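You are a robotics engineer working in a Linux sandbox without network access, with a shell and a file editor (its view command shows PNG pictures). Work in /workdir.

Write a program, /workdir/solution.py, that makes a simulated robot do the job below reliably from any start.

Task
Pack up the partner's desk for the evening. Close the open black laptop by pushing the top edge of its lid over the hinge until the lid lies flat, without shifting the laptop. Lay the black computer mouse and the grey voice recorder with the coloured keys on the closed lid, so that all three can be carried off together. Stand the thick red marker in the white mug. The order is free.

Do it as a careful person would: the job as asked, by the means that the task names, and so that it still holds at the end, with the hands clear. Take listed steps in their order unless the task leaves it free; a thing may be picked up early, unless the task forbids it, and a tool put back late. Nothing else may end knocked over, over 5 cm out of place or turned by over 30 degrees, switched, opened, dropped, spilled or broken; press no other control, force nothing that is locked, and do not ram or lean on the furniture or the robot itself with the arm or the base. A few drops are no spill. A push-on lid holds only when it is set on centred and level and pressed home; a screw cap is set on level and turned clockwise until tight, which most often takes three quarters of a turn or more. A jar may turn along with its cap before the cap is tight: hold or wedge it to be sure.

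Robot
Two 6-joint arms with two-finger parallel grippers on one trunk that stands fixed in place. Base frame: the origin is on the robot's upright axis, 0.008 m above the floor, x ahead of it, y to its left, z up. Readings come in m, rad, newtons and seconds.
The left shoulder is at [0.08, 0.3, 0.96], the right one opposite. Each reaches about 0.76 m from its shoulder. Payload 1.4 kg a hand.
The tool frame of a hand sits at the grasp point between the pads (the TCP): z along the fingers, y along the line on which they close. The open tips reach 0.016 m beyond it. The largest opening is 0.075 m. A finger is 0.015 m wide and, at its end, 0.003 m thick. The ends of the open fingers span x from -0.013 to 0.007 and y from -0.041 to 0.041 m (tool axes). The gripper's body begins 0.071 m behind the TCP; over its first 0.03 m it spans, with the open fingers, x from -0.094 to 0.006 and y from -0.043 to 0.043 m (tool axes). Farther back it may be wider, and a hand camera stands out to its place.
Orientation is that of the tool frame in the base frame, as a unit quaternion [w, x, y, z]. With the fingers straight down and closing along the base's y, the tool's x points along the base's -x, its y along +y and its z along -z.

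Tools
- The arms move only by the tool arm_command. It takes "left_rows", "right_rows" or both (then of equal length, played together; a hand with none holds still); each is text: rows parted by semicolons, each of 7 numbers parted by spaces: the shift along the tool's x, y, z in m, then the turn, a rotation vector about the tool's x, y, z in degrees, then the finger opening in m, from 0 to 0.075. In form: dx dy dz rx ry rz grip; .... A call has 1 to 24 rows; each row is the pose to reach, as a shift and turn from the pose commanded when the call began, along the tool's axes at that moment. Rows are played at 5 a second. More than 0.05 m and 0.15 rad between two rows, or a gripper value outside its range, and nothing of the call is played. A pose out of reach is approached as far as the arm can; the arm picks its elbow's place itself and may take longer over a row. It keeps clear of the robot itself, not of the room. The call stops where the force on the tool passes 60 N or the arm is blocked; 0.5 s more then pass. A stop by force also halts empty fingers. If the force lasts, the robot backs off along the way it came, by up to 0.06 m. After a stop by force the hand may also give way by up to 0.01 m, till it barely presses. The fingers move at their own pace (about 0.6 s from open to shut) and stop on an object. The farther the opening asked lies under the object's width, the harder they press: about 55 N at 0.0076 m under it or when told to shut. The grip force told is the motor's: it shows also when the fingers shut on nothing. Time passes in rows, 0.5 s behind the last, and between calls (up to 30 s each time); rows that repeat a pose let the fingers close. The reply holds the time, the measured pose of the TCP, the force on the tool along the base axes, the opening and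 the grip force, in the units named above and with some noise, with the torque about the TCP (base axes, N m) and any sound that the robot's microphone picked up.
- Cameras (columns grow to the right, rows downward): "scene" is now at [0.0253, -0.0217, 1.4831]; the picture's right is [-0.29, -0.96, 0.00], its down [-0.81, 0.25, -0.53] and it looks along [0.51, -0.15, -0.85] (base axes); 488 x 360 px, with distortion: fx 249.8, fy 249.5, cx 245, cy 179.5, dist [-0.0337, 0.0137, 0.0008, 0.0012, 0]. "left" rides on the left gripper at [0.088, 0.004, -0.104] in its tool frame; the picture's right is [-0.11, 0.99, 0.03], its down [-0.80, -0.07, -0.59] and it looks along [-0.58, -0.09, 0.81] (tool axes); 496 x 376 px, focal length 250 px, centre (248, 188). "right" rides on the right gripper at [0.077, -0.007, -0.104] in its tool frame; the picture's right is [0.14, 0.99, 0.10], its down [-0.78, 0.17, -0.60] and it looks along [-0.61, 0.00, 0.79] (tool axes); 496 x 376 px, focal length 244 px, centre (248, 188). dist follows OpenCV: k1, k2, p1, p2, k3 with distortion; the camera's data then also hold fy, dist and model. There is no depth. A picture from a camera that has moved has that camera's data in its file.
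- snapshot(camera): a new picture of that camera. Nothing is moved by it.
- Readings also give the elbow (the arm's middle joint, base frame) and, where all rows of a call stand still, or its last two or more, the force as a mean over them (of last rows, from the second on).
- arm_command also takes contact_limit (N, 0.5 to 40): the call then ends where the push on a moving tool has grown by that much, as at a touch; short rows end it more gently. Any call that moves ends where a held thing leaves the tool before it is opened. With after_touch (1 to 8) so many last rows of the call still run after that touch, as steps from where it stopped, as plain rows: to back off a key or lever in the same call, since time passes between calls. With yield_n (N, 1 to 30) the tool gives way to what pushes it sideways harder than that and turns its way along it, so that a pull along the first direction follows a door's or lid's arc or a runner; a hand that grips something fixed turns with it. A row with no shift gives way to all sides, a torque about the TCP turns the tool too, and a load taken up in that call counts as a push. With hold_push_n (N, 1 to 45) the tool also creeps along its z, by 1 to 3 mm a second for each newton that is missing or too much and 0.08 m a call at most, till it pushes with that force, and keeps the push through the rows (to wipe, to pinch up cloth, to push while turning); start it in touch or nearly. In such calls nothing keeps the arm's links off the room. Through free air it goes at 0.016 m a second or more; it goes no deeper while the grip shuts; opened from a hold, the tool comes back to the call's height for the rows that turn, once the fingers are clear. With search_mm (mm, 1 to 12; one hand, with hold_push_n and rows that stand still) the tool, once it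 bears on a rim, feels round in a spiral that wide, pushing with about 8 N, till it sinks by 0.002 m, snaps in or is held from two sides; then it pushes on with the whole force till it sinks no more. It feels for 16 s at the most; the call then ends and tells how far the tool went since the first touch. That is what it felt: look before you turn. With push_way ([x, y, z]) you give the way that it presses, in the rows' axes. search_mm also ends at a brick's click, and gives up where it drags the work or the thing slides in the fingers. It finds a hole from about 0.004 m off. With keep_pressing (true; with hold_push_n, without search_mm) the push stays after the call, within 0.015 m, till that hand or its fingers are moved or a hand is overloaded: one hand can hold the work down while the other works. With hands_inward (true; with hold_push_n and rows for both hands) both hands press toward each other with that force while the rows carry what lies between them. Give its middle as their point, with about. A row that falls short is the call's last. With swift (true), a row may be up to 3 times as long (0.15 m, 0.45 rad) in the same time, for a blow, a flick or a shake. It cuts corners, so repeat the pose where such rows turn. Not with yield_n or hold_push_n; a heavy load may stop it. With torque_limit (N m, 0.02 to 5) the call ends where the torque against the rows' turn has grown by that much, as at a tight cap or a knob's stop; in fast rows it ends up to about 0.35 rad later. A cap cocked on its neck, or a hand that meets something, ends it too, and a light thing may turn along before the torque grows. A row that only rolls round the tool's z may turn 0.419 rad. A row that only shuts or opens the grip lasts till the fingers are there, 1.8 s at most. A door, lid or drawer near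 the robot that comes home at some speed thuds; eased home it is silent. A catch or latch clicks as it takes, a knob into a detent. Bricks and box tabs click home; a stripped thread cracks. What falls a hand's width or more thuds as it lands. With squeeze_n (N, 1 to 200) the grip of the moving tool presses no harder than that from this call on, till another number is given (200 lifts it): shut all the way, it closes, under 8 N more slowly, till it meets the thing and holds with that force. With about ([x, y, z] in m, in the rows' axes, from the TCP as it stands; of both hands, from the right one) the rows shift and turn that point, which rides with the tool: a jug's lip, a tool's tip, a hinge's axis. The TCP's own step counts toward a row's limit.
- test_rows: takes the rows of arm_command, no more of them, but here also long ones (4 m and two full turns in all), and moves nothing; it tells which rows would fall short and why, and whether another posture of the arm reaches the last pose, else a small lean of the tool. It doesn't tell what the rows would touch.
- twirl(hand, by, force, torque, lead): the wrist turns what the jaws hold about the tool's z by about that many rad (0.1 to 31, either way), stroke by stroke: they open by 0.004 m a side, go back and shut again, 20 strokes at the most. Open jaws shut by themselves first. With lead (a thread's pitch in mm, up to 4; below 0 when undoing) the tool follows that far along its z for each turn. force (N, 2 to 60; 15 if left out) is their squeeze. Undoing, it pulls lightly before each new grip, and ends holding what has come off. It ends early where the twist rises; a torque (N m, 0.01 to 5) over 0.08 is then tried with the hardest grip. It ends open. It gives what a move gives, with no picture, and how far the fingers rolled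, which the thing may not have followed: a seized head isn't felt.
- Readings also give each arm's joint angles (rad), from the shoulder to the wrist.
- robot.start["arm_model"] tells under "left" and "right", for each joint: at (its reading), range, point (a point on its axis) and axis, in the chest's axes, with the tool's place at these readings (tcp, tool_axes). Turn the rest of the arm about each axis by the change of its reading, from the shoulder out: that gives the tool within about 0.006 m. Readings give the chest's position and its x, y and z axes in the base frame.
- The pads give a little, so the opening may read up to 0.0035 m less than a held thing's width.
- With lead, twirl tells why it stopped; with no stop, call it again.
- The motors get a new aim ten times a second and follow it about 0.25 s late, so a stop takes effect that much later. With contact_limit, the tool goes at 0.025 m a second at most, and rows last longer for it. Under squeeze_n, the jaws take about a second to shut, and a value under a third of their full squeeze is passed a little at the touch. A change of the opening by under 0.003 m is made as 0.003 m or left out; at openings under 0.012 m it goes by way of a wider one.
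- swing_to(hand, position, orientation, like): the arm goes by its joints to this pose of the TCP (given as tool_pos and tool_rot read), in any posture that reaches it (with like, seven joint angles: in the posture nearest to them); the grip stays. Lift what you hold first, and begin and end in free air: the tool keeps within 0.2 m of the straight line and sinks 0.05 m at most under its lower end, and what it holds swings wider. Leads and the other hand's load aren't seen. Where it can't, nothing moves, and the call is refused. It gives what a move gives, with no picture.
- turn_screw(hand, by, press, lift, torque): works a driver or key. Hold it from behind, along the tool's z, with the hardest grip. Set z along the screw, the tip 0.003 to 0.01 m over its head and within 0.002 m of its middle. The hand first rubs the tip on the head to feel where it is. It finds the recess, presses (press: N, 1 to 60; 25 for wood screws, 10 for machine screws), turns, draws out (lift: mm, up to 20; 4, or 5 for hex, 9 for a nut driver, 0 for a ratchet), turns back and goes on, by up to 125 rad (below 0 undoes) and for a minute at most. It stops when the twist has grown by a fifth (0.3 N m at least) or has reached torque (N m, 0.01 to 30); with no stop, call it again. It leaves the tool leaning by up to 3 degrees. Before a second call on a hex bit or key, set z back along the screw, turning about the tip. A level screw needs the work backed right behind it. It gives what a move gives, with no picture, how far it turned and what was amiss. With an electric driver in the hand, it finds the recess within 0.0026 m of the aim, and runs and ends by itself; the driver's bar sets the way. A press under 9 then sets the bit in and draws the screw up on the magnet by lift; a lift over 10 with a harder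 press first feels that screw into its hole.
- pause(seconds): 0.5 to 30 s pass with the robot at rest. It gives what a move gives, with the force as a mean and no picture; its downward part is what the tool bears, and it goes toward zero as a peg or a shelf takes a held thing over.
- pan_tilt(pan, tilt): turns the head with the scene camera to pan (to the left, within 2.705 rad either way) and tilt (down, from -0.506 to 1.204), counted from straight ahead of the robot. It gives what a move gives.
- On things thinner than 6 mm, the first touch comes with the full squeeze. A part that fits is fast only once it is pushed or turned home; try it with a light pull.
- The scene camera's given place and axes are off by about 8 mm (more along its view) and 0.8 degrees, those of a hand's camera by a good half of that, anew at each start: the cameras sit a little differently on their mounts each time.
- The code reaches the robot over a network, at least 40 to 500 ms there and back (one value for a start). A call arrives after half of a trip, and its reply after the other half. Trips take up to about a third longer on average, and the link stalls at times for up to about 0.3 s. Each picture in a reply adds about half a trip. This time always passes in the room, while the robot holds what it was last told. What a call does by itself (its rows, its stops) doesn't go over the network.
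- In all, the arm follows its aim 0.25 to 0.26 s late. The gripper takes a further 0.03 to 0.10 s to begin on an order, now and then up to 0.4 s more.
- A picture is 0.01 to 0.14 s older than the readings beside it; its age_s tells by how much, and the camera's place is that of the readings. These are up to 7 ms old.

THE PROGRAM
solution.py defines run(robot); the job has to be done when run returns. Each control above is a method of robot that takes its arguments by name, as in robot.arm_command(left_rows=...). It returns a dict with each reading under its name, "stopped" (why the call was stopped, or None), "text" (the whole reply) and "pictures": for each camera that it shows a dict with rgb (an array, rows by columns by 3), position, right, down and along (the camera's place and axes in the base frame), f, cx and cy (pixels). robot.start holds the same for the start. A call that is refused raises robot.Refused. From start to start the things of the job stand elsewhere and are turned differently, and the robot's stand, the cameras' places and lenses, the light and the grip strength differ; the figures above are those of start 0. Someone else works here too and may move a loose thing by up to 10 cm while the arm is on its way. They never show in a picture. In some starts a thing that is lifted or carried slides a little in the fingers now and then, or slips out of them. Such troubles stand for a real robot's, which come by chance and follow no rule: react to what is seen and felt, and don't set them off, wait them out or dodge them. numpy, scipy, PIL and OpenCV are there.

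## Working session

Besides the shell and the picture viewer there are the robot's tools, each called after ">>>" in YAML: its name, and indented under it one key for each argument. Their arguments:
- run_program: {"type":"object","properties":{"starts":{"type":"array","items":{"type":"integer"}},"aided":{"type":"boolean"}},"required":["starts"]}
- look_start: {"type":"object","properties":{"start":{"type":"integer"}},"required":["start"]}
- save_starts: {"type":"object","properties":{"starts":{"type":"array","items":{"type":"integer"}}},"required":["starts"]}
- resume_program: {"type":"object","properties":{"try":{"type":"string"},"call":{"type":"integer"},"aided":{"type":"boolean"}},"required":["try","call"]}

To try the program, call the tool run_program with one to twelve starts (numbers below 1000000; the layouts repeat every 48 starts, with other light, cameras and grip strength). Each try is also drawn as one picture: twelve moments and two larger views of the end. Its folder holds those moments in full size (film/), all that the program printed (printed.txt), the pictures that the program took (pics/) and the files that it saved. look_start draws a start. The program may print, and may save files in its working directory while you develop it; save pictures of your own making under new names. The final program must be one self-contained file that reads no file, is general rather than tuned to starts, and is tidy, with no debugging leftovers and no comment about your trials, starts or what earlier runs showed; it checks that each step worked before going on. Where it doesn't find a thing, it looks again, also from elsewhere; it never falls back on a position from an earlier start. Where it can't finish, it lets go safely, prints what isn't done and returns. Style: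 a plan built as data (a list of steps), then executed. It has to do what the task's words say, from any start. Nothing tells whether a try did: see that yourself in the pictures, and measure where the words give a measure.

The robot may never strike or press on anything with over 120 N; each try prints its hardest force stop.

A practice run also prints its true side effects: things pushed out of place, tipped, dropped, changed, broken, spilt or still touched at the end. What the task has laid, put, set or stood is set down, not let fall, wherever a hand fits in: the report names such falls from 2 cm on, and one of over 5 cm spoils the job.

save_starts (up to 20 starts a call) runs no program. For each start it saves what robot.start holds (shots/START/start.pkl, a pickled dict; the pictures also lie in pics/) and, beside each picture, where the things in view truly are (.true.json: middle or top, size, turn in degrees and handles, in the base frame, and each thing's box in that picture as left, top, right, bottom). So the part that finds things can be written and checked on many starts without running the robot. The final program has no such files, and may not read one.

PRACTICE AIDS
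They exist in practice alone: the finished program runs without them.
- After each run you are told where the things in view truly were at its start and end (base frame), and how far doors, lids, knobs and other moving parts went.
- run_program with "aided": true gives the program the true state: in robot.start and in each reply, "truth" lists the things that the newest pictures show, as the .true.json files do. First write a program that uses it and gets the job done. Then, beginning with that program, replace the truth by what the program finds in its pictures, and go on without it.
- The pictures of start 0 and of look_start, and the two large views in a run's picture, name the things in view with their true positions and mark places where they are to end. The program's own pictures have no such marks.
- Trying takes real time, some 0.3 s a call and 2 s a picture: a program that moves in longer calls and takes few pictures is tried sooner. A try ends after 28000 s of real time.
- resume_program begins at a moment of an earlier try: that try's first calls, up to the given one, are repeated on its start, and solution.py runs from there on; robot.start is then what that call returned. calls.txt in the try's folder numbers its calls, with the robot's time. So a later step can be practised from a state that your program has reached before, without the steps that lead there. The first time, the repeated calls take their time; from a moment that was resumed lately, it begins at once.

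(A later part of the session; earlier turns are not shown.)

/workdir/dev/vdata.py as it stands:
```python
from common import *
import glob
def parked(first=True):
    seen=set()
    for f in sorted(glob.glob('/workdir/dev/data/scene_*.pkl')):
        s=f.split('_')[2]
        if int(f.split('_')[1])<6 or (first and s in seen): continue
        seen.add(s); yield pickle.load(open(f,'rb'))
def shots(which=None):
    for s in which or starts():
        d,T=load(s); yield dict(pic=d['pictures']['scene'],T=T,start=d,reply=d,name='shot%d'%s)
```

```bash
cd /workdir/dev; cat parts/10_geometry.py parts/20_arm.py parts/30_world.py
```

```text
"""Packs up the desk: shuts the laptop, lays the mouse and the recorder on it, stands the marker in the mug."""

import itertools
from dataclasses import dataclass, field, replace
from functools import partial
from typing import Callable

import cv2
import numpy as np
from scipy import ndimage
from scipy.interpolate import interp1d
from scipy.optimize import least_squares, minimize
from scipy.spatial.transform import Rotation

UP = np.array([0.0, 0.0, 1.0])
DEG = np.pi / 180


class Setback(Exception):
    """A step did not go as meant; it may be tried again after a new look."""


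# ---------------------------------------------------------------- geometry


def unit(v):
    v = np.asarray(v, float)
    return v / np.maximum(np.linalg.norm(v, axis=-1, keepdims=True), 1e-12)


def dot(a, b):
    return np.sum(a * b, axis=-1)


def wrap(angle, period=2 * np.pi):
    return (angle + period / 2) % period - period / 2


def heading(angle):
    angle = np.asarray(angle, float)
    return np.stack([np.cos(angle), np.sin(angle), np.zeros_like(angle)], axis=-1)


def turn(vector):
    return Rotation.from_rotvec(vector).as_matrix()


def turn_vector(matrix):
    return Rotation.from_matrix(matrix).as_rotvec()


def frame(yaw):
    """Upright axes whose x points along the heading."""
    cos, sin = np.cos(yaw)[..., None, None], np.sin(yaw)[..., None, None]
    return cos * np.diag(1 - UP) + sin * [[0, -1, 0], [1, 0, 0], [0, 0, 0]] + np.diag(UP)


def carry(points, pos, rot):
    """Points given in the frames (pos, rot), in the base frame."""
    return points @ np.swapaxes(rot, -1, -2) + pos[..., None, :]


def grid(*axes):
    return np.array(list(itertools.product(*axes)), float)


def shortfall(value, least, ample):
    """A cost: nothing above ample, rising to one at least, and prohibitive below that."""
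    return np.where(value < least, np.inf, np.clip((ample - value) / (ample - least), 0, 1) ** 2)


class Kinematics:
    """Closed-form model of one arm: a yaw joint, three pitch joints, a sideways joint and a roll."""

    MOVING = [0, 1, 3, 4, 5, 6]

    def __init__(self, model, chest):
        point = np.array(model["point"])[self.MOVING] + chest
        axis = np.array(model["axis"])[self.MOVING]
        tcp, rot = np.array(model["tcp"]) + chest, np.array(model["tool_axes"]).T
        wrist = point[5] + axis[5] * dot(point[4] - point[5], axis[5])
        self.base = np.array([point[0, 0], point[0, 1], point[1, 2]])
        self.offset = np.linalg.norm(point[1] - self.base)
        self.links = [np.linalg.norm(b - a) for a, b in zip(point[1:4], [point[2], point[3], wrist])]
        self.wrist_in_tool = rot.T @ (wrist - tcp)
        angles = self.solve(tcp, rot)[0]
        across = heading(angles[0] + np.pi / 2)
        own_axes = [UP, across, across, across, unit(np.cross(across, rot[:, 2])), rot[:, 2]]
        self.sign = np.sign(dot(axis, np.array(own_axes)))
        self.zero = np.array(model["at"])[self.MOVING] - self.sign * angles
        ends = (np.array(model["range"])[self.MOVING] - self.zero[:, None]) * self.sign[:, None]
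        self.low, self.high = ends.min(axis=1), ends.max(axis=1)

    def solve(self, pos, rot):
        """Angles for tool poses, and the length that the arm has to spare."""
        upper, fore, neck = self.links
        wrist = pos + rot @ self.wrist_in_tool - self.base
        yaw = np.arctan2(wrist[..., 1], wrist[..., 0])
        out, across = heading(yaw), heading(yaw + np.pi / 2)
        z = rot[..., 2]
        side = -np.arcsin(np.clip(dot(z, across), -1, 1))
        pitch = np.arctan2(-z[..., 2], dot(z, out))
        side_axis = unit(np.cross(across, z))
        roll = np.arctan2(-dot(side_axis, rot[..., 1]), dot(side_axis, rot[..., 0]))
        r = np.hypot(wrist[..., 0], wrist[..., 1]) - self.offset - neck * np.cos(pitch)
        h = wrist[..., 2] + neck * np.sin(pitch)
        span = np.hypot(r, h)
        elbow = np.arccos(np.clip((span ** 2 - upper ** 2 - fore ** 2) / (2 * upper * fore), -1, 1))
        shoulder = -np.arctan2(h, r) - np.arctan2(fore * np.sin(elbow), upper + fore * np.cos(elbow))
        angles = np.stack([yaw, shoulder, elbow, wrap(pitch - shoulder - elbow), side, roll], axis=-1)
        return angles, upper + fore - span

    def chain(self, angles):
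        """Shoulder, elbow, last pitch joint and wrist point."""
        out = heading(angles[..., 0])
        points = [self.base + self.offset * out]
        pitches = np.cumsum(angles[..., 1:4], axis=-1)
        for k, length in enumerate(self.links):
            pitch = pitches[..., k, None]
            points.append(points[-1] + length * (np.cos(pitch) * out - np.sin(pitch) * UP))
        return np.stack(points, axis=-2)

    def pose(self, angles):
        chain = self.chain(angles)
        neck = unit(chain[..., 3, :] - chain[..., 2, :])
        across = heading(angles[..., 0] + np.pi / 2)
        side, roll = angles[..., 4, None], angles[..., 5, None]
        z = np.cos(side) * neck - np.sin(side) * across
        side_axis = np.cross(across, neck)
        x = np.cos(roll) * side_axis + np.sin(roll) * np.cross(z, side_axis)
        rot = np.stack([x, np.cross(z, x), z], axis=-1)
        return chain[..., 3, :] - rot @ self.wrist_in_tool, rot

    def levers(self, angles):
        """How the tool moves with each joint (m per rad), and the joints' axes."""
        chain, (pos, rot) = self.chain(angles), self.pose(angles)
        across = heading(angles[..., 0] + np.pi / 2)
        side_axis = np.cross(across, unit(chain[..., 3, :] - chain[..., 2, :]))
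        axes = np.stack([UP + 0 * across, across, across, across, side_axis, rot[..., 2]], axis=-2)
        points = chain[..., [0, 0, 1, 2, 3, 3], :]
        points[..., 0, :] = self.base
        return np.cross(axes, pos[..., None, :] - points), axes

    def from_readings(self, readings):
        return (np.array(readings)[self.MOVING] - self.zero) * self.sign

    def to_readings(self, angles):
        readings = np.zeros(7)
        readings[self.MOVING] = self.zero + self.sign * angles
        return readings


# ---------------------------------------------------------------- the arms

OPEN = 0.075
TIP = np.array([0.0, 0.0, 0.016])
FINGERS_DOWN = np.diag([-1.0, 1.0, -1.0])
FINGER_FRONT = 0.006
# Sections of a finger from its tip to its root: z, the x of its back, its thickness.
FINGER = np.array([[0.016, -0.006, 0.003], [0.0, -0.015, 0.007], [-0.02, -0.032, 0.012],
                   [-0.038, -0.058, 0.02], [-0.052, -0.094, 0.024], [-0.071, -0.094, 0.024]])
# The part of each joint's friction that is taken up in advance when the joint reverses (rad).
SLACK = np.array([0.003, 0.008, 0.008, 0.004, 0.004, 0.004])
# The most that the shoulder's aim may turn before the shoulder follows (rad).
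MOST_PLAY = 0.05
# How far a rising tool hangs below its aim (m).
DROOP = 0.016
# The torque with which each joint pulls toward its aim (N m per rad).
STIFFNESS = np.array([80.0, 80.0, 80.0, 10.0, 10.0, 10.0])
# How far the tool may lag behind its aim before the arm counts as blocked (m, rad).
MOST_LAG, MOST_SWING = 0.205, 0.545


def finger_points(opening, sections=FINGER):
    return np.vstack([grid(np.linspace(back, FINGER_FRONT, 2 + int(-back / 0.035)),
                           [-opening / 2 - thickness, opening / 2 + thickness], [z])
                      for z, back, thickness in sections])


class Arm:
    """One arm: its readings, the pose it was last told to take, its shape and its moves."""

    def __init__(self, robot, side):
        self.robot, self.side, self.reply, self.other = robot, side, robot.start, None
        self.kin = Kinematics(robot.start["arm_model"][side], np.array(robot.start["chest position"]))
        self.aim = self.angles
        self.way = np.zeros(6)
        self.grip = OPEN
        self.lens = self.rot.T @ (robot.start["pictures"][side]["position"] - self.pos)
        self.rest = np.array([0.7 * np.sign(self.kin.base[1]), -1.9, 1.85, 1.35, 0.0, 0.0])

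    @property
    def pos(self):
        return np.array(self.reply[self.side + "_tool_pos"])

    @property
    def rot(self):
        return Rotation.from_quat(np.roll(self.reply[self.side + "_tool_rot"], -1)).as_matrix()

    @property
    def width(self):
        return self.reply[self.side + "_width"]

    @property
    def angles(self):
        return self.kin.solve(self.pos, self.rot)[0]

    @property
    def push(self):
        """The force with which the tool pushes, told by how far the joints lag behind their aim."""
        levers = self.kin.levers(self.angles)[0] / (STIFFNESS * SLACK)[:, None]
        return np.linalg.lstsq(levers, (self.aim - self.angles) / SLACK, rcond=None)[0]

    @property
    def stiffness(self):
        """The force for each metre that the tool is kept from its aim."""
        levers = self.kin.levers(self.angles)[0]
        return np.linalg.inv(levers.T / STIFFNESS @ levers + 0.001 * np.eye(3))

    def spheres(self, angles, opening):
        """Middles and radii of spheres that cover the fingers, hand, camera, wrist and forearm."""
        pos, rot = self.kin.pose(angles)
        _, elbow, knuckle, wrist = np.moveaxis(self.kin.chain(angles), -2, 0)
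        motor = np.array([self.kin.wrist_in_tool[0], 0.0, -0.12])
        camera = self.lens + [0.005, 0.0, -0.008]
        across = heading(angles[..., 0] + np.pi / 2)
        crest = wrist - 0.04 * np.cross(across, unit(wrist - knuckle))
        crook = elbow - 0.06 * np.cross(across, unit(knuckle - elbow))
        forearm = [crook + share * (knuckle - crook) for share in (0.25, 0.5, 0.75, 1.0)]
        parts = [(carry(finger_points(opening), pos, rot), 0.0),
                 (carry(grid([-0.09, -0.044, 0.002], [-0.04, 0.0, 0.04], [-0.075, -0.1]), pos, rot), 0.004),
                 (carry(np.linspace(motor, camera, 6)[2:5], pos, rot), 0.005),
                 (carry(camera[None], pos, rot), 0.016),
                 (carry(motor[None], pos, rot), 0.032),
                 (np.stack([wrist, crest, elbow] + forearm, axis=-2), 0.04)]
        return (np.concatenate([points for points, _ in parts], axis=-2),
                np.concatenate([np.full(points.shape[-2], radius) for points, radius in parts]))

    def solids(self):
        """The hand and forearm as they stand, with a margin."""
        points, radii = self.spheres(self.angles, self.width)
        stout = radii > 0.01
        return [Solid(point, np.eye(3), radius * UP, radius)
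                for point, radius in zip([self.pos, *points[stout]], np.r_[0.02, radii[stout]] + 0.02)]

    def most_force(self, angles, ways):
        """The greatest force that the joints can give along each way (last but one axis)."""
        levers, axes = self.kin.levers(angles)
        lags = ways @ np.swapaxes(levers, -1, -2) / STIFFNESS
        shift, swing = np.linalg.norm([lags @ levers, lags @ axes], axis=-1)
        room = np.where(lags > 0, (self.kin.high - angles)[..., None, :], (angles - self.kin.low)[..., None, :])
        to_stop = (np.abs(lags) / np.maximum(room - 0.02, 0.001)).max(axis=-1)
        return np.minimum(1 / np.max([shift / MOST_LAG, swing / MOST_SWING, to_stop], axis=0), 36.0)

    def strain(self, pos, rot):
        """Angles for tool poses, and a cost that grows toward the ends of the reach and of the joints."""
        angles, spare = self.kin.solve(pos, rot)
        room = np.minimum(angles - self.kin.low, self.kin.high - angles)
        room[..., 4] -= 0.2
        return angles, 2 * shortfall(spare, 0.002, 0.025) + 2 * shortfall(room.min(axis=-1), 0.05, 0.25)

    def within_reach(self, pos, rot):
        """Angles for tool poses, each drawn in toward the shoulder as far as it needs."""
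        for _ in range(3):
            angles, spare = self.kin.solve(pos, rot)
            pos = pos - heading(angles[..., 0]) * np.maximum(0.001 - spare, 0)[..., None]
        return np.clip(self.kin.solve(pos, rot)[0], self.kin.low + 0.02, self.kin.high - 0.02)

    def rows(self, postures):
        start, axes = self.kin.pose(self.aim)
        pos, rot = self.kin.pose(postures)
        table = np.column_stack([(pos - start) @ axes, turn_vector(axes.T @ rot) / DEG, np.full(len(pos), self.grip)])
        return "; ".join(" ".join(f"{value:.5f}" for value in row) for row in table)

    def follow(self, postures, pace=0.04, **options):
        """Moves through the postures, by at most pace metres a row."""
        path = [self.aim]
        for posture in postures:
            pos, rot = self.kin.pose(np.linspace(path[-1], posture, 9))
            shift = 8 * np.linalg.norm(np.diff(pos, axis=0), axis=1).max()
            swing = 8 * np.linalg.norm(turn_vector(np.swapaxes(rot[:-1], 1, 2) @ rot[1:]), axis=1).max()
            count = 1 + int(max(shift / pace, swing / 0.11, np.abs(posture - path[-1]).max() / 0.18))
            path.extend(np.linspace(path[-1], posture, count + 1)[1:])
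        for step in np.diff(path, axis=0):
            self.way = np.clip(self.way + step / SLACK, -1, 1)
        for part in np.array_split(path[1:], 1 + (len(path) - 2) // 24):
            self.reply = self.other.reply = self.robot.arm_command(**{self.side + "_rows": self.rows(part)}, **options)
            self.aim = part[-1]
            if self.reply["stopped"]:
                self.aim, self.other.aim = self.angles, self.other.angles
                raise Setback(self.reply["stopped"])
            if "out of reach" in self.reply["text"]:
                self.anchor()
                if np.linalg.norm(self.kin.pose(part[-1])[0] - self.pos) > 0.04:
                    raise Setback(f"the {self.side} arm did not get to where it was sent")

    def glide(self, shift, pace=0.02):
        """Moves in a straight line."""
        pos, rot = self.kin.pose(self.aim)
        shares = np.linspace(0, 1, 2 + int(np.linalg.norm(shift) / pace))[1:]
        self.follow([self.within_reach(pos + share * shift, rot) for share in shares])

    def rise(self, height):
        """Goes straight up by so much from where the tool is, however far beyond it the aim lay."""
        self.glide((self.pos - self.kin.pose(self.aim)[0] + height + DROOP) * UP)

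    def settle(self, pos, rot, tolerance=0.002, rounds=4):
        """Brings the measured pose to a pose nearby, against sag and friction."""
        goal = self.within_reach(pos, rot)
        pos, rot = self.kin.pose(goal)
        for _ in range(rounds):
            if np.linalg.norm(pos - self.pos) < tolerance and np.linalg.norm(turn_vector(rot.T @ self.rot)) < 0.02:
                return
            miss = goal - self.angles
            step = np.where(np.abs(miss) > 0.0015, miss + SLACK * (np.sign(miss) - self.way), 0.0)
            self.follow([self.within_reach(*self.kin.pose(self.aim + step))], pace=0.015)

    def bear(self, posture, force, extra=0 * UP, pace=0.02):
        """Aims so that the tool pushes at the posture; what the arm cannot give is taken off the extra first."""
        forces = np.vstack([np.linspace(force + extra, force, 10), np.linspace(force, 0 * UP, 50)])
        pos, rot = self.kin.pose(posture + forces @ self.kin.levers(posture)[0].T / STIFFNESS)
        shift, swing = np.linalg.norm([pos - self.pos, turn_vector(self.rot.T @ rot)], axis=-1)
        for aim in self.within_reach(pos, rot)[(shift < MOST_LAG) & (swing < MOST_SWING)][::6]:
            if self.may_aim(aim):
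                self.follow([aim], pace)
                return

    def press(self, force):
        """Lets the robot's force control push for a moment; the aim is then unknown until the arm is anchored."""
        way = unit(force) @ self.kin.pose(self.aim)[1]
        self.follow([self.aim] * 8, hold_push_n=float(np.linalg.norm(force)), push_way=way.tolist(), keep_pressing=True)

    def may_aim(self, posture):
        return "fall short" not in self.robot.test_rows(**{self.side + "_rows": self.rows(posture[None])})["text"]

    def relax(self):
        self.follow([self.within_reach(self.pos, self.rot)])

    def set_grip(self, opening, **options):
        self.grip = opening
        self.follow([self.aim] * 3, **options)

    def anchor(self):
        """Gives the robot a known aim again, from which later rows count."""
        angles = self.within_reach(self.pos, self.rot)
        pos, rot = self.kin.pose(angles)
        try:
            self.reply = self.robot.swing_to(hand=self.side, position=pos.tolist(),
                                             orientation=np.roll(Rotation.from_matrix(rot).as_quat(), 1).tolist(),
                                             like=self.kin.to_readings(angles).tolist())
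        except self.robot.Refused:
            pass
        self.aim = angles

    def sink(self, goal, near=0.004):
        """Goes down toward the goal and past it until the tool bears; gives its height over the goal.

        The tool bears where it lags by more than the joints' play; by less, if it is near and has been sinking freely.
        """
        lag, play = 0.0, MOST_PLAY * np.linalg.norm(goal - self.kin.base)
        least = play
        for _ in range(30):
            offset = self.pos - goal
            if lag > np.interp(offset[2] - near, [0.0, 0.012], [least, play]) or offset[2] < -0.035:
                break
            step = np.clip(offset[2] - near - 0.006, 0.005, 0.012)
            self.glide(-0.6 * (lag < 0.003) * np.clip(offset, -0.008, 0.008) * (1 - UP) - step * UP)
            sunk = offset[2] - (self.pos - goal)[2]
            lag = lag + step - sunk if sunk < 0.55 * step else 0.0
            least = 0.008 if sunk > 0.8 * step else least
            DEBUG('   sink', np.round((self.pos - goal) * 1000, 1), round(lag * 1000))
        return (self.pos - goal)[2]


# ---------------------------------------------------------------- the things

# A first guess, until the desk has been felt.
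USUAL_DESK_HEIGHT = 0.75
# Length, width and height of each kind of thing.
SIZES = {"mouse": (0.112, 0.063, 0.038), "recorder": (0.14, 0.056, 0.022),
         "marker": (0.138, 0.016, 0.016), "mug": (0.078, 0.078, 0.095)}
CUBE = grid([-1, 1], [-1, 1], [-1, 1])
CIRCLE = heading(np.arange(24) * np.pi / 12)
DOME = np.vstack([np.sign(CIRCLE) * np.abs(CIRCLE) ** 0.8 * width / 2 + level * UP
                  for level, width in ((0.0, 0.85), (0.25, 1.0), (0.55, 0.9), (0.8, 0.65), (1.0, 0.2))])
ROD = np.vstack([CIRCLE[::2, ::-1] * width / 2 + [along, 0.0, 0.5]
                 for along, width in ((-0.5, 0.6), (-0.42, 1.0), (0.42, 1.0), (0.5, 0.6))])
BODY = CUBE * [0.49, 0.48, 0.5] + UP / 2
KEY = CUBE * [0.056, 0.28, 0.09] + 1.09 * UP
# The convex patches of colour by which each thing is known, in shares of its size.
PATCHES = {"mouse": {"dark": DOME}, "marker": {"red": ROD},
           "recorder": {"red": KEY - [0.03, 0.0, 0.0], "blue": KEY - [0.343, 0.0, 0.0]}}


@dataclass
class Solid:
    """A box, widened sideways by a radius."""

    middle: np.ndarray
    rot: np.ndarray
    half: np.ndarray
    radius: float = 0.0

    def distance(self, points):
        x, y, z = np.moveaxis(np.abs((points - self.middle) @ self.rot) - self.half, -1, 0)
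        side = np.hypot(np.maximum(x, 0), np.maximum(y, 0)) + np.minimum(np.maximum(x, y), 0) - self.radius
        return np.hypot(np.maximum(side, 0), np.maximum(z, 0)) + np.minimum(np.maximum(side, z), 0)

    def corners(self, margin=0.0):
        return carry(CUBE * (self.half + self.radius * (1 - UP) + margin), self.middle, self.rot)


TRUNK = Solid(np.array([0.0, 0.0, 0.69]), np.eye(3), np.array([0.165, 0.42, 0.2]))


def clearance(points, radii, solids):
    least = np.ones(points.shape[:-2])
    for solid in solids:
        least = np.minimum(least, (solid.distance(points) - radii).min(axis=-1))
    return least


@dataclass
class Thing:
    """A loose thing: the middle of its underside and the heading of its length (of a mug, its handle).

    Its looks are the patches by which it is fitted to a picture. Its place is presumed until it has been seen there.
    """

    name: str
    foot: np.ndarray
    yaw: float
    size: np.ndarray
    looks: dict = None
    presumed: bool = False

    def solids(self):
        middle, rot = self.foot + UP * self.size[2] / 2, frame(self.yaw)
        if self.name == "mug":
            return [Solid(middle, rot, self.size * UP / 2, self.size[0] / 2),
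                    Solid(middle + rot @ [0.055, 0.0, 0.005], rot, np.array([0.015, 0.0, 0.035]), 0.008)]
        radius = self.size[1] * (0.4 if self.name == "mouse" else 0.1)
        return [Solid(middle, rot, self.size / 2 - [radius, radius, 0.0], radius)]

    def underside(self):
        """Points round the underside, in the thing's own axes."""
        return grid(np.linspace(-0.5, 0.5, 5), [-0.5, 0.5], [0.0]) * self.size

    def outline(self):
        return carry(DOME[24:48] * self.size, self.foot, frame(self.yaw))

    def patches(self):
        return {colour: [carry(shape * self.size, self.foot, frame(self.yaw))] for colour, shape in self.looks.items()}

    def varied(self, change):
        """The thing shifted, turned and grown."""
        return replace(self, foot=self.foot + change[:3], yaw=self.yaw + change[3], size=self.size * (1 + change[4]))


def upright_marker(mug):
    return Thing("marker", mug.foot, mug.yaw, np.array([0.08, 0.08, SIZES["marker"][0]]))


@dataclass
class Laptop:
    """The middle of the laptop's underside, the heading from its hinge to its front, and its lid's angle."""

    foot: np.ndarray
    yaw: float
    angle: float

    DEPTH, WIDTH, BASE, LID, HINGE = 0.245, 0.36, 0.015, 0.008, (-0.12, 0.0, 0.02)
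    LENGTH = DEPTH / 2 - HINGE[0]
    SHUT_HEIGHT = HINGE[2] + LID / 2

    @property
    def hinge(self):
        return self.foot + frame(self.yaw) @ self.HINGE

    @property
    def looks_shut(self):
        return self.angle < 10 * DEG

    def lid_axes(self, angle):
        """Columns: from the hinge to the top edge, along the hinge, and out of the lid's back."""
        return frame(self.yaw) @ turn([0.0, -angle, 0.0])

    def solids(self):
        axes = self.lid_axes(self.angle)
        base, lid = np.array([[self.DEPTH, self.WIDTH, self.BASE], [self.LENGTH, self.WIDTH, self.LID]]) / 2
        return [Solid(self.foot + base * UP, frame(self.yaw), base), Solid(self.hinge + lid[0] * axes[:, 0], axes, lid)]

    def patches(self):
        return {"dark": [solid.corners() for solid in self.solids()]}

    def varied(self, change):
        """The laptop shifted, turned and opened."""
        return Laptop(self.foot + change[:3], self.yaw + change[3], abs(self.angle + change[4]))

    def margin(self, points):
        """How far points lie inside the laptop's outline, seen from above."""
        local = np.abs((points - self.foot) @ frame(self.yaw))
        return np.minimum(self.DEPTH / 2 - local[..., 0], self.WIDTH / 2 - local[..., 1])


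@dataclass
class World:
    """What is known of the desk: its height, the things on it, which were missed last, and where it is bare."""

    desk: float = USUAL_DESK_HEIGHT
    laptop: Laptop = None
    things: dict = field(default_factory=dict)
    unseen: set = field(default_factory=lambda: {"laptop", *SIZES})
    bare: np.ndarray = None

    def solids(self, *without):
        known = {"laptop": self.laptop, **self.things}
        return [TRUNK] + [solid for name, thing in known.items() if thing and name not in without
                          for solid in thing.solids()]

    def obstacles(self, thing):
        """All solids but the thing and what it lies on."""
        return self.solids(thing.name, *["laptop"] * self.is_raised(thing))

    def is_raised(self, thing):
        return bool(thing.foot[2] > self.desk + Laptop.SHUT_HEIGHT / 2)
```

```bash
cd /workdir/dev; sed -n 1,290p parts/50_planning.py; cat tail.py | head -80
```

```text
# ---------------------------------------------------------------- planning

OPENINGS = {"mouse": OPEN, "recorder": OPEN, "marker": 0.05}
TIP_GAP = 0.003
RELAY_COST = 2.5
OVER_MUG = (SIZES["mug"][2] + 0.025) * UP


@dataclass
class Grasp:
    """The tool's pose in the axes of a thing, which are counted from one of its ends; and where the thing is to go.

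    The thing is lifted unless the grasp drags it, and is between the fingers unless they press on its top.
    """

    arm: Arm
    end: int
    pos: np.ndarray
    rot: np.ndarray
    foot: np.ndarray = None
    yaw: float = None
    drags: bool = False
    on_top: bool = False

    def tool(self, foot, axes):
        return foot + axes @ self.pos, axes @ self.rot

    def on(self, thing):
        return self.tool(thing.foot, frame(thing.yaw + self.end * np.pi))

    def load(self, thing):
        """Points of the held thing in the tool's axes."""
        return (thing.underside() - self.pos) @ self.rot


def hover_height(thing):
    return thing.size[2] + 0.02


def holds(thing, tilts, leans, shifts):
    """Ways to take a thing across its width: tool positions and axes in the thing's frame, and their costs."""
    tilt, lean, shift = grid(np.radians(tilts), np.radians(leans), shifts).T
    rot = Rotation.from_euler("YX", np.column_stack([-tilt, lean])).as_matrix() @ FINGERS_DOWN
    tips = carry(finger_points(thing.size[1], FINGER[:2]), np.zeros((len(rot), 3)), rot)
    pos = rot[..., 2] * (TIP_GAP - tips[..., 2].min(axis=1) - thing.size[2] / 2)[:, None] / rot[:, 2:, 2]
    pos += np.outer(shift, [1.0, 0.0, 0.0]) + thing.size * UP / 2
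    spare = OPENINGS[thing.name] - thing.size[1] - 2 * np.abs(lean) * thing.size[2]
    return pos, rot, (tilt / 0.9) ** 2 + (lean / 0.14) ** 2 + np.where((spare < 0) & (lean != 0), np.inf, 0.0)


def pose_cost(arm, pos, rot, opening, solids, floor, lift):
    """The cost of tool poses that are come down to from lift above; infinite where that cannot be done."""
    angles, cost = arm.strain(pos, rot)
    cost = np.maximum(cost, arm.strain(pos + lift * UP, rot)[1])
    able = np.isfinite(cost)
    points, radii = arm.spheres(angles[able], opening)
    above = (points[..., 2] - radii)[:, len(finger_points(opening, FINGER[:2])):].min(axis=1) - floor
    cost[able] += 4 * shortfall(clearance(points, radii, solids), 0.002, 0.025) + 2 * shortfall(above, 0.006, 0.02)
    return cost


def hold_costs(arm, thing, ways, feet, yaws, solids):
    """The cost of each way to hold the thing (last axis) where it lies at each of the feet and yaws."""
    pos, rot, _ = ways
    axes = frame(yaws)
    return pose_cost(arm, carry(pos, feet, axes), axes[:, None] @ rot, OPENINGS[thing.name], solids,
                     feet[:, 2].max(initial=0.0), hover_height(thing))


def pick_costs(world, arm, thing, ways):
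    """The cost of each way to take the thing where it lies, from either end."""
    yaws = thing.yaw + np.array([0.0, np.pi])
    return hold_costs(arm, thing, ways, np.array([thing.foot] * 2), yaws, world.obstacles(thing)) + ways[2]


def is_handy(world, arms, thing):
    """Whether the thing is so easy to take where it lies that drawing it elsewhere would gain nothing."""
    ways = holds(thing, [-15, 0, 15], [0], [0.0])
    return min(pick_costs(world, arm, thing, ways).min() for arm in arms) < 1


def berths(world, thing, spots, turns, on_lid):
    """Feet and yaws at which the thing would lie free, with their costs; the second half is the first, reversed."""
    index, yaws = grid(range(len(spots)), world.laptop.yaw + np.arange(turns) * np.pi / turns).T
    feet = spots[index.astype(int)]
    outline = carry(thing.underside(), feet, frame(yaws))
    solids = world.solids(thing.name, *(["laptop"] if on_lid else []))
    cost = 2 * shortfall(clearance(outline + 0.01 * UP, 0.0, solids), 0.015, 0.045)
    if on_lid:
        cost += 4 * shortfall(world.laptop.margin(outline).min(axis=1), 0.012, 0.05)
    free = np.isfinite(cost)
    return np.tile(feet[free], (2, 1)), np.concatenate([yaws[free], yaws[free] + np.pi]), np.tile(cost[free], 2)


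def lid_spots(world):
    local = grid(np.linspace(-0.075, 0.075, 7), np.linspace(-0.125, 0.125, 11), [Laptop.SHUT_HEIGHT])
    return carry(local, world.laptop.foot, frame(world.laptop.yaw))


def lid_costs(world, arms, thing, ways):
    """Berths on the lid, and the cost of laying the thing there: by arm, berth and way to hold it."""
    feet, yaws, cost = berths(world, thing, lid_spots(world), 12, True)
    solids = world.solids(thing.name, "laptop")
    return feet, yaws, np.array([hold_costs(arm, thing, ways, feet, yaws, solids) + cost[:, None] for arm in arms])


def crowding(world, arms, thing, feet, yaws, follower):
    """For each berth of the thing, the cost of the best berth that it leaves to the thing that follows."""
    ways = holds(follower, [0, 20, 40], [0], [0.0])
    other_feet, other_yaws, costs = lid_costs(world, arms, follower, ways)
    costs = (costs + ways[2]).min(axis=(0, 2)).reshape(2, -1).min(axis=0)
    span = replace(follower, size=follower.size + [0.0, 0.02, 0.0]).underside()
    outlines = carry(span, other_feet, frame(other_yaws))[:len(costs)] + 0.01 * UP
    gaps = [clearance(outlines, 0.0, replace(thing, foot=foot, yaw=yaw).solids()) for foot, yaw in zip(feet, yaws)]
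    return np.minimum((costs + 2 * shortfall(np.array(gaps), 0.02, 0.045)).min(axis=1), 10.0)


def plan_transfer(world, arms, thing):
    """The grasp for the next move of a thing toward the lid, where it leaves room for the one to follow; or None.

    Where no single grasp serves at both ends, the thing is first laid down on a bare patch of the desk.
    """
    follower = next((other for name, other in world.things.items()
                     if name in {"mouse", "recorder"} - {thing.name} and not world.is_raised(other)), None)
    ways = holds(thing, np.arange(-30, 50, 7.5), [-12, -6, 0, 6, 12], [0.0])
    picks = np.array([pick_costs(world, arm, thing, ways) for arm in arms])
    useful = picks.min(axis=(0, 1)) < picks.min() + 2 * RELAY_COST
    if not useful.any():
        return None
    ways, picks = tuple(part[useful] for part in ways), picks[..., useful]
    feet, yaws, costs = lid_costs(world, arms, thing, ways)
    if follower and len(feet):
        costs += crowding(world, arms, thing, feet, yaws, follower)[:, None]
    if (costs + picks.min(axis=1)[:, None]).min(initial=np.inf) > picks.min() + RELAY_COST:
        later = holds(thing, [0, 20, 40], [0], [0.0])
        lid_feet, lid_yaws, ends = lid_costs(world, arms, thing, later)
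        if follower and len(lid_feet):
            ends += crowding(world, arms, thing, lid_feet, lid_yaws, follower)[:, None]
        ends = ends.min(axis=1, initial=np.inf) + later[2]
        stops, stop_yaws, stop_cost = berths(world, thing, world.bare, 6, False)
        solids = world.solids(thing.name)
        onward = np.array([hold_costs(arm, thing, later, stops, stop_yaws, solids) for arm in arms]) + ends[:, None]
        stop_cost += np.tile(onward.min(axis=(0, 2)).reshape(2, -1).min(axis=0), 2)
        stop_cost += RELAY_COST + np.linalg.norm(stops - thing.foot, axis=1)
        best = np.argsort(stop_cost)[:200]
        stops, stop_yaws, stop_cost = stops[best], stop_yaws[best], stop_cost[best]
        relays = np.array([hold_costs(arm, thing, ways, stops, stop_yaws, solids) for arm in arms])
        feet, yaws = np.concatenate([feet, stops]), np.concatenate([yaws, stop_yaws])
        costs = np.concatenate([costs, relays + stop_cost[:, None]], axis=1)
    costs = costs + picks.min(axis=1)[:, None]
    if not np.isfinite(costs).any():
        return None
    hand, berth, way = np.unravel_index(costs.argmin(), costs.shape)
    end = picks[hand, :, way].argmin()
    DEBUG('transfer cost', costs.min(), 'pick', picks[hand, end, way], 'best pick', picks.min())
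    return Grasp(arms[hand], end, ways[0][way], ways[1][way], feet[berth], yaws[berth])


def top_touches(arm, thing, shift):
    """Tool poses with the shut fingertips on a thing, just past its crest or clear of its keys; and their costs."""
    axes = frame(thing.yaw)
    share = [0.22, 0.0, 1.0] if thing.name == "recorder" else UP - [0.14, 0.08, 0.0] * unit(shift @ axes)
    spot = thing.foot + axes @ (thing.size * share)
    pitch, side, roll = grid(np.radians(np.arange(10, 91, 2.5)), [-0.4, 0.0, 0.4], np.linspace(-1.6, 1.6, 9)).T
    rot = aimed(arm, spot, pitch, side, roll)
    return spot - rot @ TIP, rot, 6 * ~tips_grip(UP, rot, 1) - pitch + side ** 2 + 0.05 * roll ** 2


def end_nips(thing):
    """Tool poses in which a flat hand has one end of a thing between its fingers, askew if need be; and their costs."""
    yaw, twist, tilt, short = grid(thing.yaw + np.array([0.0, np.pi]), np.radians(np.arange(-40, 41, 5)),
                                   np.radians(np.arange(30, 61, 2.5)), [0.0, 0.01, 0.02]).T
    rot = Rotation.from_euler("ZY", np.column_stack([yaw + twist, -tilt])).as_matrix() @ FINGERS_DOWN
    spots = thing.foot + thing.size * UP / 2 - short[:, None] * heading(yaw)
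    return spots - rot @ TIP, rot, (twist / 0.3) ** 2 + (short / 0.02) ** 2


def plan_drag(world, arms, thing, on_top):
    """How a hand draws a thing along to where it is better grasped, by its top or else by its end; or None."""
    far, way = grid([0.03, 0.05, 0.07, 0.1, 0.13, 0.16], np.radians(np.arange(0, 360, 15))).T
    shifts, solids, axes = far[:, None] * heading(way), world.obstacles(thing), frame(thing.yaw)
    feet = thing.foot + shifts
    gaps = clearance(thing.outline() + np.linspace(0, shifts, 9)[..., None, :], 0.0, solids)
    ways = holds(thing, [-15, 0, 15, 30, 42], [-6, 0, 6], [0.0])
    later = np.min([hold_costs(arm, thing, ways, feet, np.full(len(feet), thing.yaw + end), solids) + ways[2]
                    for arm in arms for end in (0.0, np.pi)], axis=(0, 2))
    reach = np.min([np.linalg.norm(feet - arm.kin.base, axis=1) for arm in arms], axis=0)
    costs = np.minimum(later, 8.0) + 8 * far + 16 * np.maximum(reach - 0.55, 0)
    costs += 4 * shortfall(gaps[1:].min(axis=0), min(gaps[0, 0], 0.004) - 0.001, 0.025)
    if not world.is_raised(thing):
        costs += 20 * (np.linalg.norm(feet[:, None] - world.bare, axis=-1).min(axis=1, initial=1.0) > 0.03)
    for shift in shifts[np.argsort(costs)[:min(np.isfinite(costs).sum(), 20)]]:
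        options = []
        for arm in arms:
            pos, rot, cost = top_touches(arm, thing, shift) if on_top else end_nips(thing)
            cost += np.max([pose_cost(arm, pos + share * shift, rot, 0.0 if on_top else OPEN, solids, thing.foot[2], 0.03)
                            for share in (0.0, 0.5, 1.0)], axis=0)
            options.append((cost.min(), arm, pos[cost.argmin()], rot[cost.argmin()]))
        cost, arm, pos, rot = min(options, key=lambda option: option[0])
        if np.isfinite(cost):
            DEBUG('drag cost', cost, costs.min(), 'pitch', round(np.arcsin(-rot[2, 2]) / DEG), 'shift', np.round(shift[:2] * 1000), 'twist', round(np.arcsin((axes.T @ rot)[0, 1]) / DEG), on_top)
            return Grasp(arm, 0, (pos - thing.foot) @ axes, axes.T @ rot, thing.foot + shift, drags=True, on_top=on_top)
    return None


def vantage(world, grasp, thing, lift):
    """The way up from a grasp, slanting back along the fingers if there is room, so that the camera sees the thing."""
    pos, rot = grasp.on(thing)
    back = -rot[:, 2] * (1 - UP) / max(-rot[2, 2], 0.6)
    spots = pos + lift * (UP + np.outer([1.0, 0.5, 0.0], back))
    costs = pose_cost(grasp.arm, spots, np.array([rot] * 3), OPEN, world.obstacles(thing), thing.foot[2], 0.0)
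    return spots[np.argmin(np.minimum(costs + [0.0, 1.0, 3.0], [30.0, 29.0, 28.0]))] - pos


def in_sight(points, radii, head, spots):
    """How far spheres stay from hiding the spots from the head, measured on the spots' level."""
    stretch = (spots[..., None, 2] - head[2]) / (points[..., 2] - head[2])
    aside = np.linalg.norm(head + (points - head) * stretch[..., None] - spots[..., None, :], axis=-1)
    return (aside - radii * stretch).min(axis=-1)


def plan_touch(world, arm, head):
    """A pose with the shut fingertips on bare desk near the laptop, in plain view of the head's camera; or None."""
    spots = world.bare[clearance(world.bare[:, None], 0.0, world.solids()) > 0.07]
    index, pitch, roll = grid(range(len(spots)), np.radians([66, 78, 90]), [-1.6, -0.8, 0.0, 0.8, 1.6]).reshape(-1, 3).T
    spots = spots[index.astype(int)]
    rot = aimed(arm, spots, pitch, 0.0, roll)
    costs = pose_cost(arm, spots - rot @ TIP, rot, 0.0, [], world.desk, 0.06)
    spots, rot, costs = (part[costs < 1] for part in (spots, rot, costs))
    points, radii = arm.spheres(arm.kin.solve(spots - rot @ TIP, rot)[0], 0.0)
    costs += 3 * shortfall(clearance(points, radii, world.solids()), 0.05, 0.09)
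    fingers = len(finger_points(0.0))
    costs += 4 * shortfall(in_sight(points[:, fingers:], radii[fingers:], head, spots), 0.025, 0.075)
    costs += 3 * np.linalg.norm(spots - world.laptop.foot, axis=1)
    if not np.isfinite(costs).any():
        return None
    best = costs.argmin()
    DEBUG('touch cost', arm.side, costs[best], spots[best][:2], 'pitch', round(np.arcsin(-rot[best][2, 2]) / DEG))
    return spots[best] - rot[best] @ TIP, rot[best]


def plan_lookout(world, arm, target):
    """A raised posture from which the hand's camera sees the target beyond its fingertips."""
    yaw = np.arctan2(*(target - arm.kin.base)[1::-1])
    postures = grid(yaw + np.linspace(-0.6, 0.6, 7), np.linspace(-1.9, -0.7, 7), np.linspace(0.7, 2.1, 8),
                    [1.0, 1.35], [-0.4, 0.0, 0.4], [-1.4, 0.0, 1.4])
    pos, rot = arm.kin.pose(postures)
    rays = ((target - pos)[:, None] @ rot)[:, 0] - arm.lens
    points, radii = arm.spheres(postures, 0.0)
    gaps = np.minimum(clearance(points, radii, world.solids()), pos[:, 2] - world.desk - 0.1)
    costs = arm.strain(pos, rot)[1] + shortfall(gaps, 0.05, 0.1) + np.abs(np.linalg.norm(rays, axis=1) - 0.42)
    return postures[np.argmin(costs + np.linalg.norm(unit(rays) - unit([-0.5, 0.0, 1.0]), axis=1))]


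def standing_poses(mug, marker):
    """Frames of a marker that stands in the mug with its front end up, and their costs."""
    yaw, lean = grid(np.radians(np.arange(0, 360, 10)), np.radians([0, 8, 16])).T
    axes = frame(yaw) @ Rotation.from_euler("Y", lean[:, None] - np.pi / 2).as_matrix()
    middle = mug.foot + UP * (0.008 + 0.045 * np.cos(lean))[:, None] + axes[..., 0] * (marker.size[0] / 2 - 0.045)
    return middle - axes[..., 2] * marker.size[2] / 2, axes, ((lean - 0.14) / 0.25) ** 2


def standing_costs(world, arm, marker, pos, rot):
    """The cost of each standing pose (first axis) with each way to hold the marker."""
    feet, axes, cost = standing_poses(world.things["mug"], marker)
    return cost[:, None] + pose_cost(arm, carry(pos, feet, axes), axes[:, None] @ rot, 0.035,
                                     world.solids("marker"), world.desk, world.things["mug"].size[2] + 0.02)


def plan_marker_grasp(world, arms, marker):
    """A grasp near one end of the lying marker with which it can then be stood in the mug, or None."""
    pos, rot, cost = holds(marker, np.arange(-30, 50, 7.5), [-12, -6, 0, 6, 12], [-0.042, 0.042])
    ends = frame(np.pi * (pos[:, 0] < 0))
    ways = (ends @ pos[..., None])[..., 0], ends @ rot, cost
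    picks = np.array([pick_costs(world, arm, marker, ways) for arm in arms])
    costs = picks + np.array([standing_costs(world, arm, marker, *ways[:2]).min(axis=0) for arm in arms])[:, None]
    if not np.isfinite(costs).any():
        return None
    hand, end, way = np.unravel_index(costs.argmin(), costs.shape)
    DEBUG('marker cost', costs.min(), 'pick', picks[hand, end, way])
    return Grasp(arms[hand], end, ways[0][way], ways[1][way])


def standoff(world, arm, pos, rot, head, radius):
    """The least shift of a hand from a pose over the mug that lets the head see that far round the mug's middle."""
    far, way, rise = grid(np.linspace(0.0, 0.25, 11), np.radians(np.arange(0, 360, 30)), [0.0, 0.03]).T
    shifts = far[:, None] * heading(way) + np.outer(rise, UP)
    points, radii = arm.spheres(arm.within_reach(pos + shifts, rot), 0.02)


def DEBUG(*a):
    if a[0] is None: return
    print('  #', *[np.round(x, 4) if isinstance(x, (float, np.ndarray)) else x for x in a])


TRUTH = {}


def NOTE(view, thing, seen):
    import os
    if os.path.exists('vdata.py'): return
    im = np.ascontiguousarray(LAST['rgb']).copy()
    for t, col in ((thing, (0, 120, 255)), (seen, (0, 255, 0))):
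        for parts in t.patches().values():
            for p in parts: cv2.polylines(im, [cv2.convexHull(np.int32(view.project(p) * 16))], True, col, 1, cv2.LINE_AA, 4)
    cv2.imwrite('fit_%03d_%s.jpg' % (LAST['call'], thing.name), im[..., ::-1])


LAST = {}


def REPORT(world):
    if 'partner laptop' not in TRUTH or 'partner laptop lid' not in TRUTH:
        return ' '.join('%s(%d,%d,%d|%d)' % (n[:3], *np.round(t.foot * 1000), t.yaw / DEG) for n, t in {**({'laptop': world.laptop} if world.laptop else {}), **world.things}.items()) + (' a%.1f' % (world.laptop.angle / DEG) if world.laptop else '') + ' unseen %s' % world.unseen * bool(world.unseen)
    w, out = true_world(TRUTH), []
    if world.laptop:
        out.append('L(%d,%d,%d|%.0f a%.1f/%.1f)' % (*np.round((world.laptop.foot - w.laptop.foot) * 1000), wrap(world.laptop.yaw - w.laptop.yaw) / DEG, world.laptop.angle / DEG, w.laptop.angle / DEG))
    for n, t in world.things.items():
        if n in w.things:
            out.append('%s(%d,%d,%d|%.0f)' % (n[:3], *np.round((t.foot - w.things[n].foot) * 1000), wrap(t.yaw - w.things[n].yaw, np.pi * (1 + (n == 'mug'))) / DEG))
    return ' '.join(out) + ' unseen %s' % world.unseen * bool(world.unseen)


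_run = run


def run(robot):
    import pickle, traceback
    for c in ('left', 'right', 'scene'):
        if c not in robot.start['pictures']: robot.start['pictures'][c] = robot.snapshot(camera=c)['pictures'][c]
    log = [('start', {}, robot.start)]
    TRUTH.clear()
    TRUTH.update({t['name']: t for t in robot.start.get('truth', [])})

    class Logged:
        Refused, start = robot.Refused, robot.start

        def __getattr__(self, name):
            def call(**kw):
                reply = getattr(robot, name)(**kw)
                log.append((name, kw, reply))
                TRUTH.update({t['name']: t for t in reply.get('truth', [])})
                extra = [l for l in reply['text'].splitlines() if not l.startswith(('left_', 'right_', 'left joints', 'right joints', 'chest', 'head', 'time', 'taken', 'truth', 'stops so'))]
                if name == 'snapshot': LAST.update(rgb=reply['pictures'][kw['camera']]['rgb'], call=len(log) - 1); DEBUG('   snap', len(log) - 1, kw['camera'])
                elif extra and name != 'test_rows': DEBUG('call', len(log) - 1, extra)
                return reply
            return call
    import io, contextlib, sys
    buf = io.StringIO()
    try:
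        with contextlib.redirect_stdout(buf):
            try:
                _run(Logged())
            except Exception:
                print(traceback.format_exc()[-900:])
    finally:
        open('debug.txt', 'w').write(buf.getvalue())
        print(''.join(l for l in buf.getvalue().splitlines(True) if not l.startswith('  #')), end='')
        pickle.dump(log, open('log.pkl', 'wb'))


def true_world(T):
    desk = T['mug']['foot_top_z'][0] if 'mug' in T else T['partner laptop']['foot_top_z'][0]
    w = World(desk)
    t = T['partner laptop']
    w.laptop = Laptop(np.array([*t['centre'][:2], desk]), (t['yaw'] - 90) * DEG, T['partner laptop lid']['now'] * DEG)
    for n, k in [('mouse', 'computer mouse'), ('recorder', 'voice recorder'), ('marker', 'marker'), ('mug', 'mug')]:
        if k not in T: continue
```

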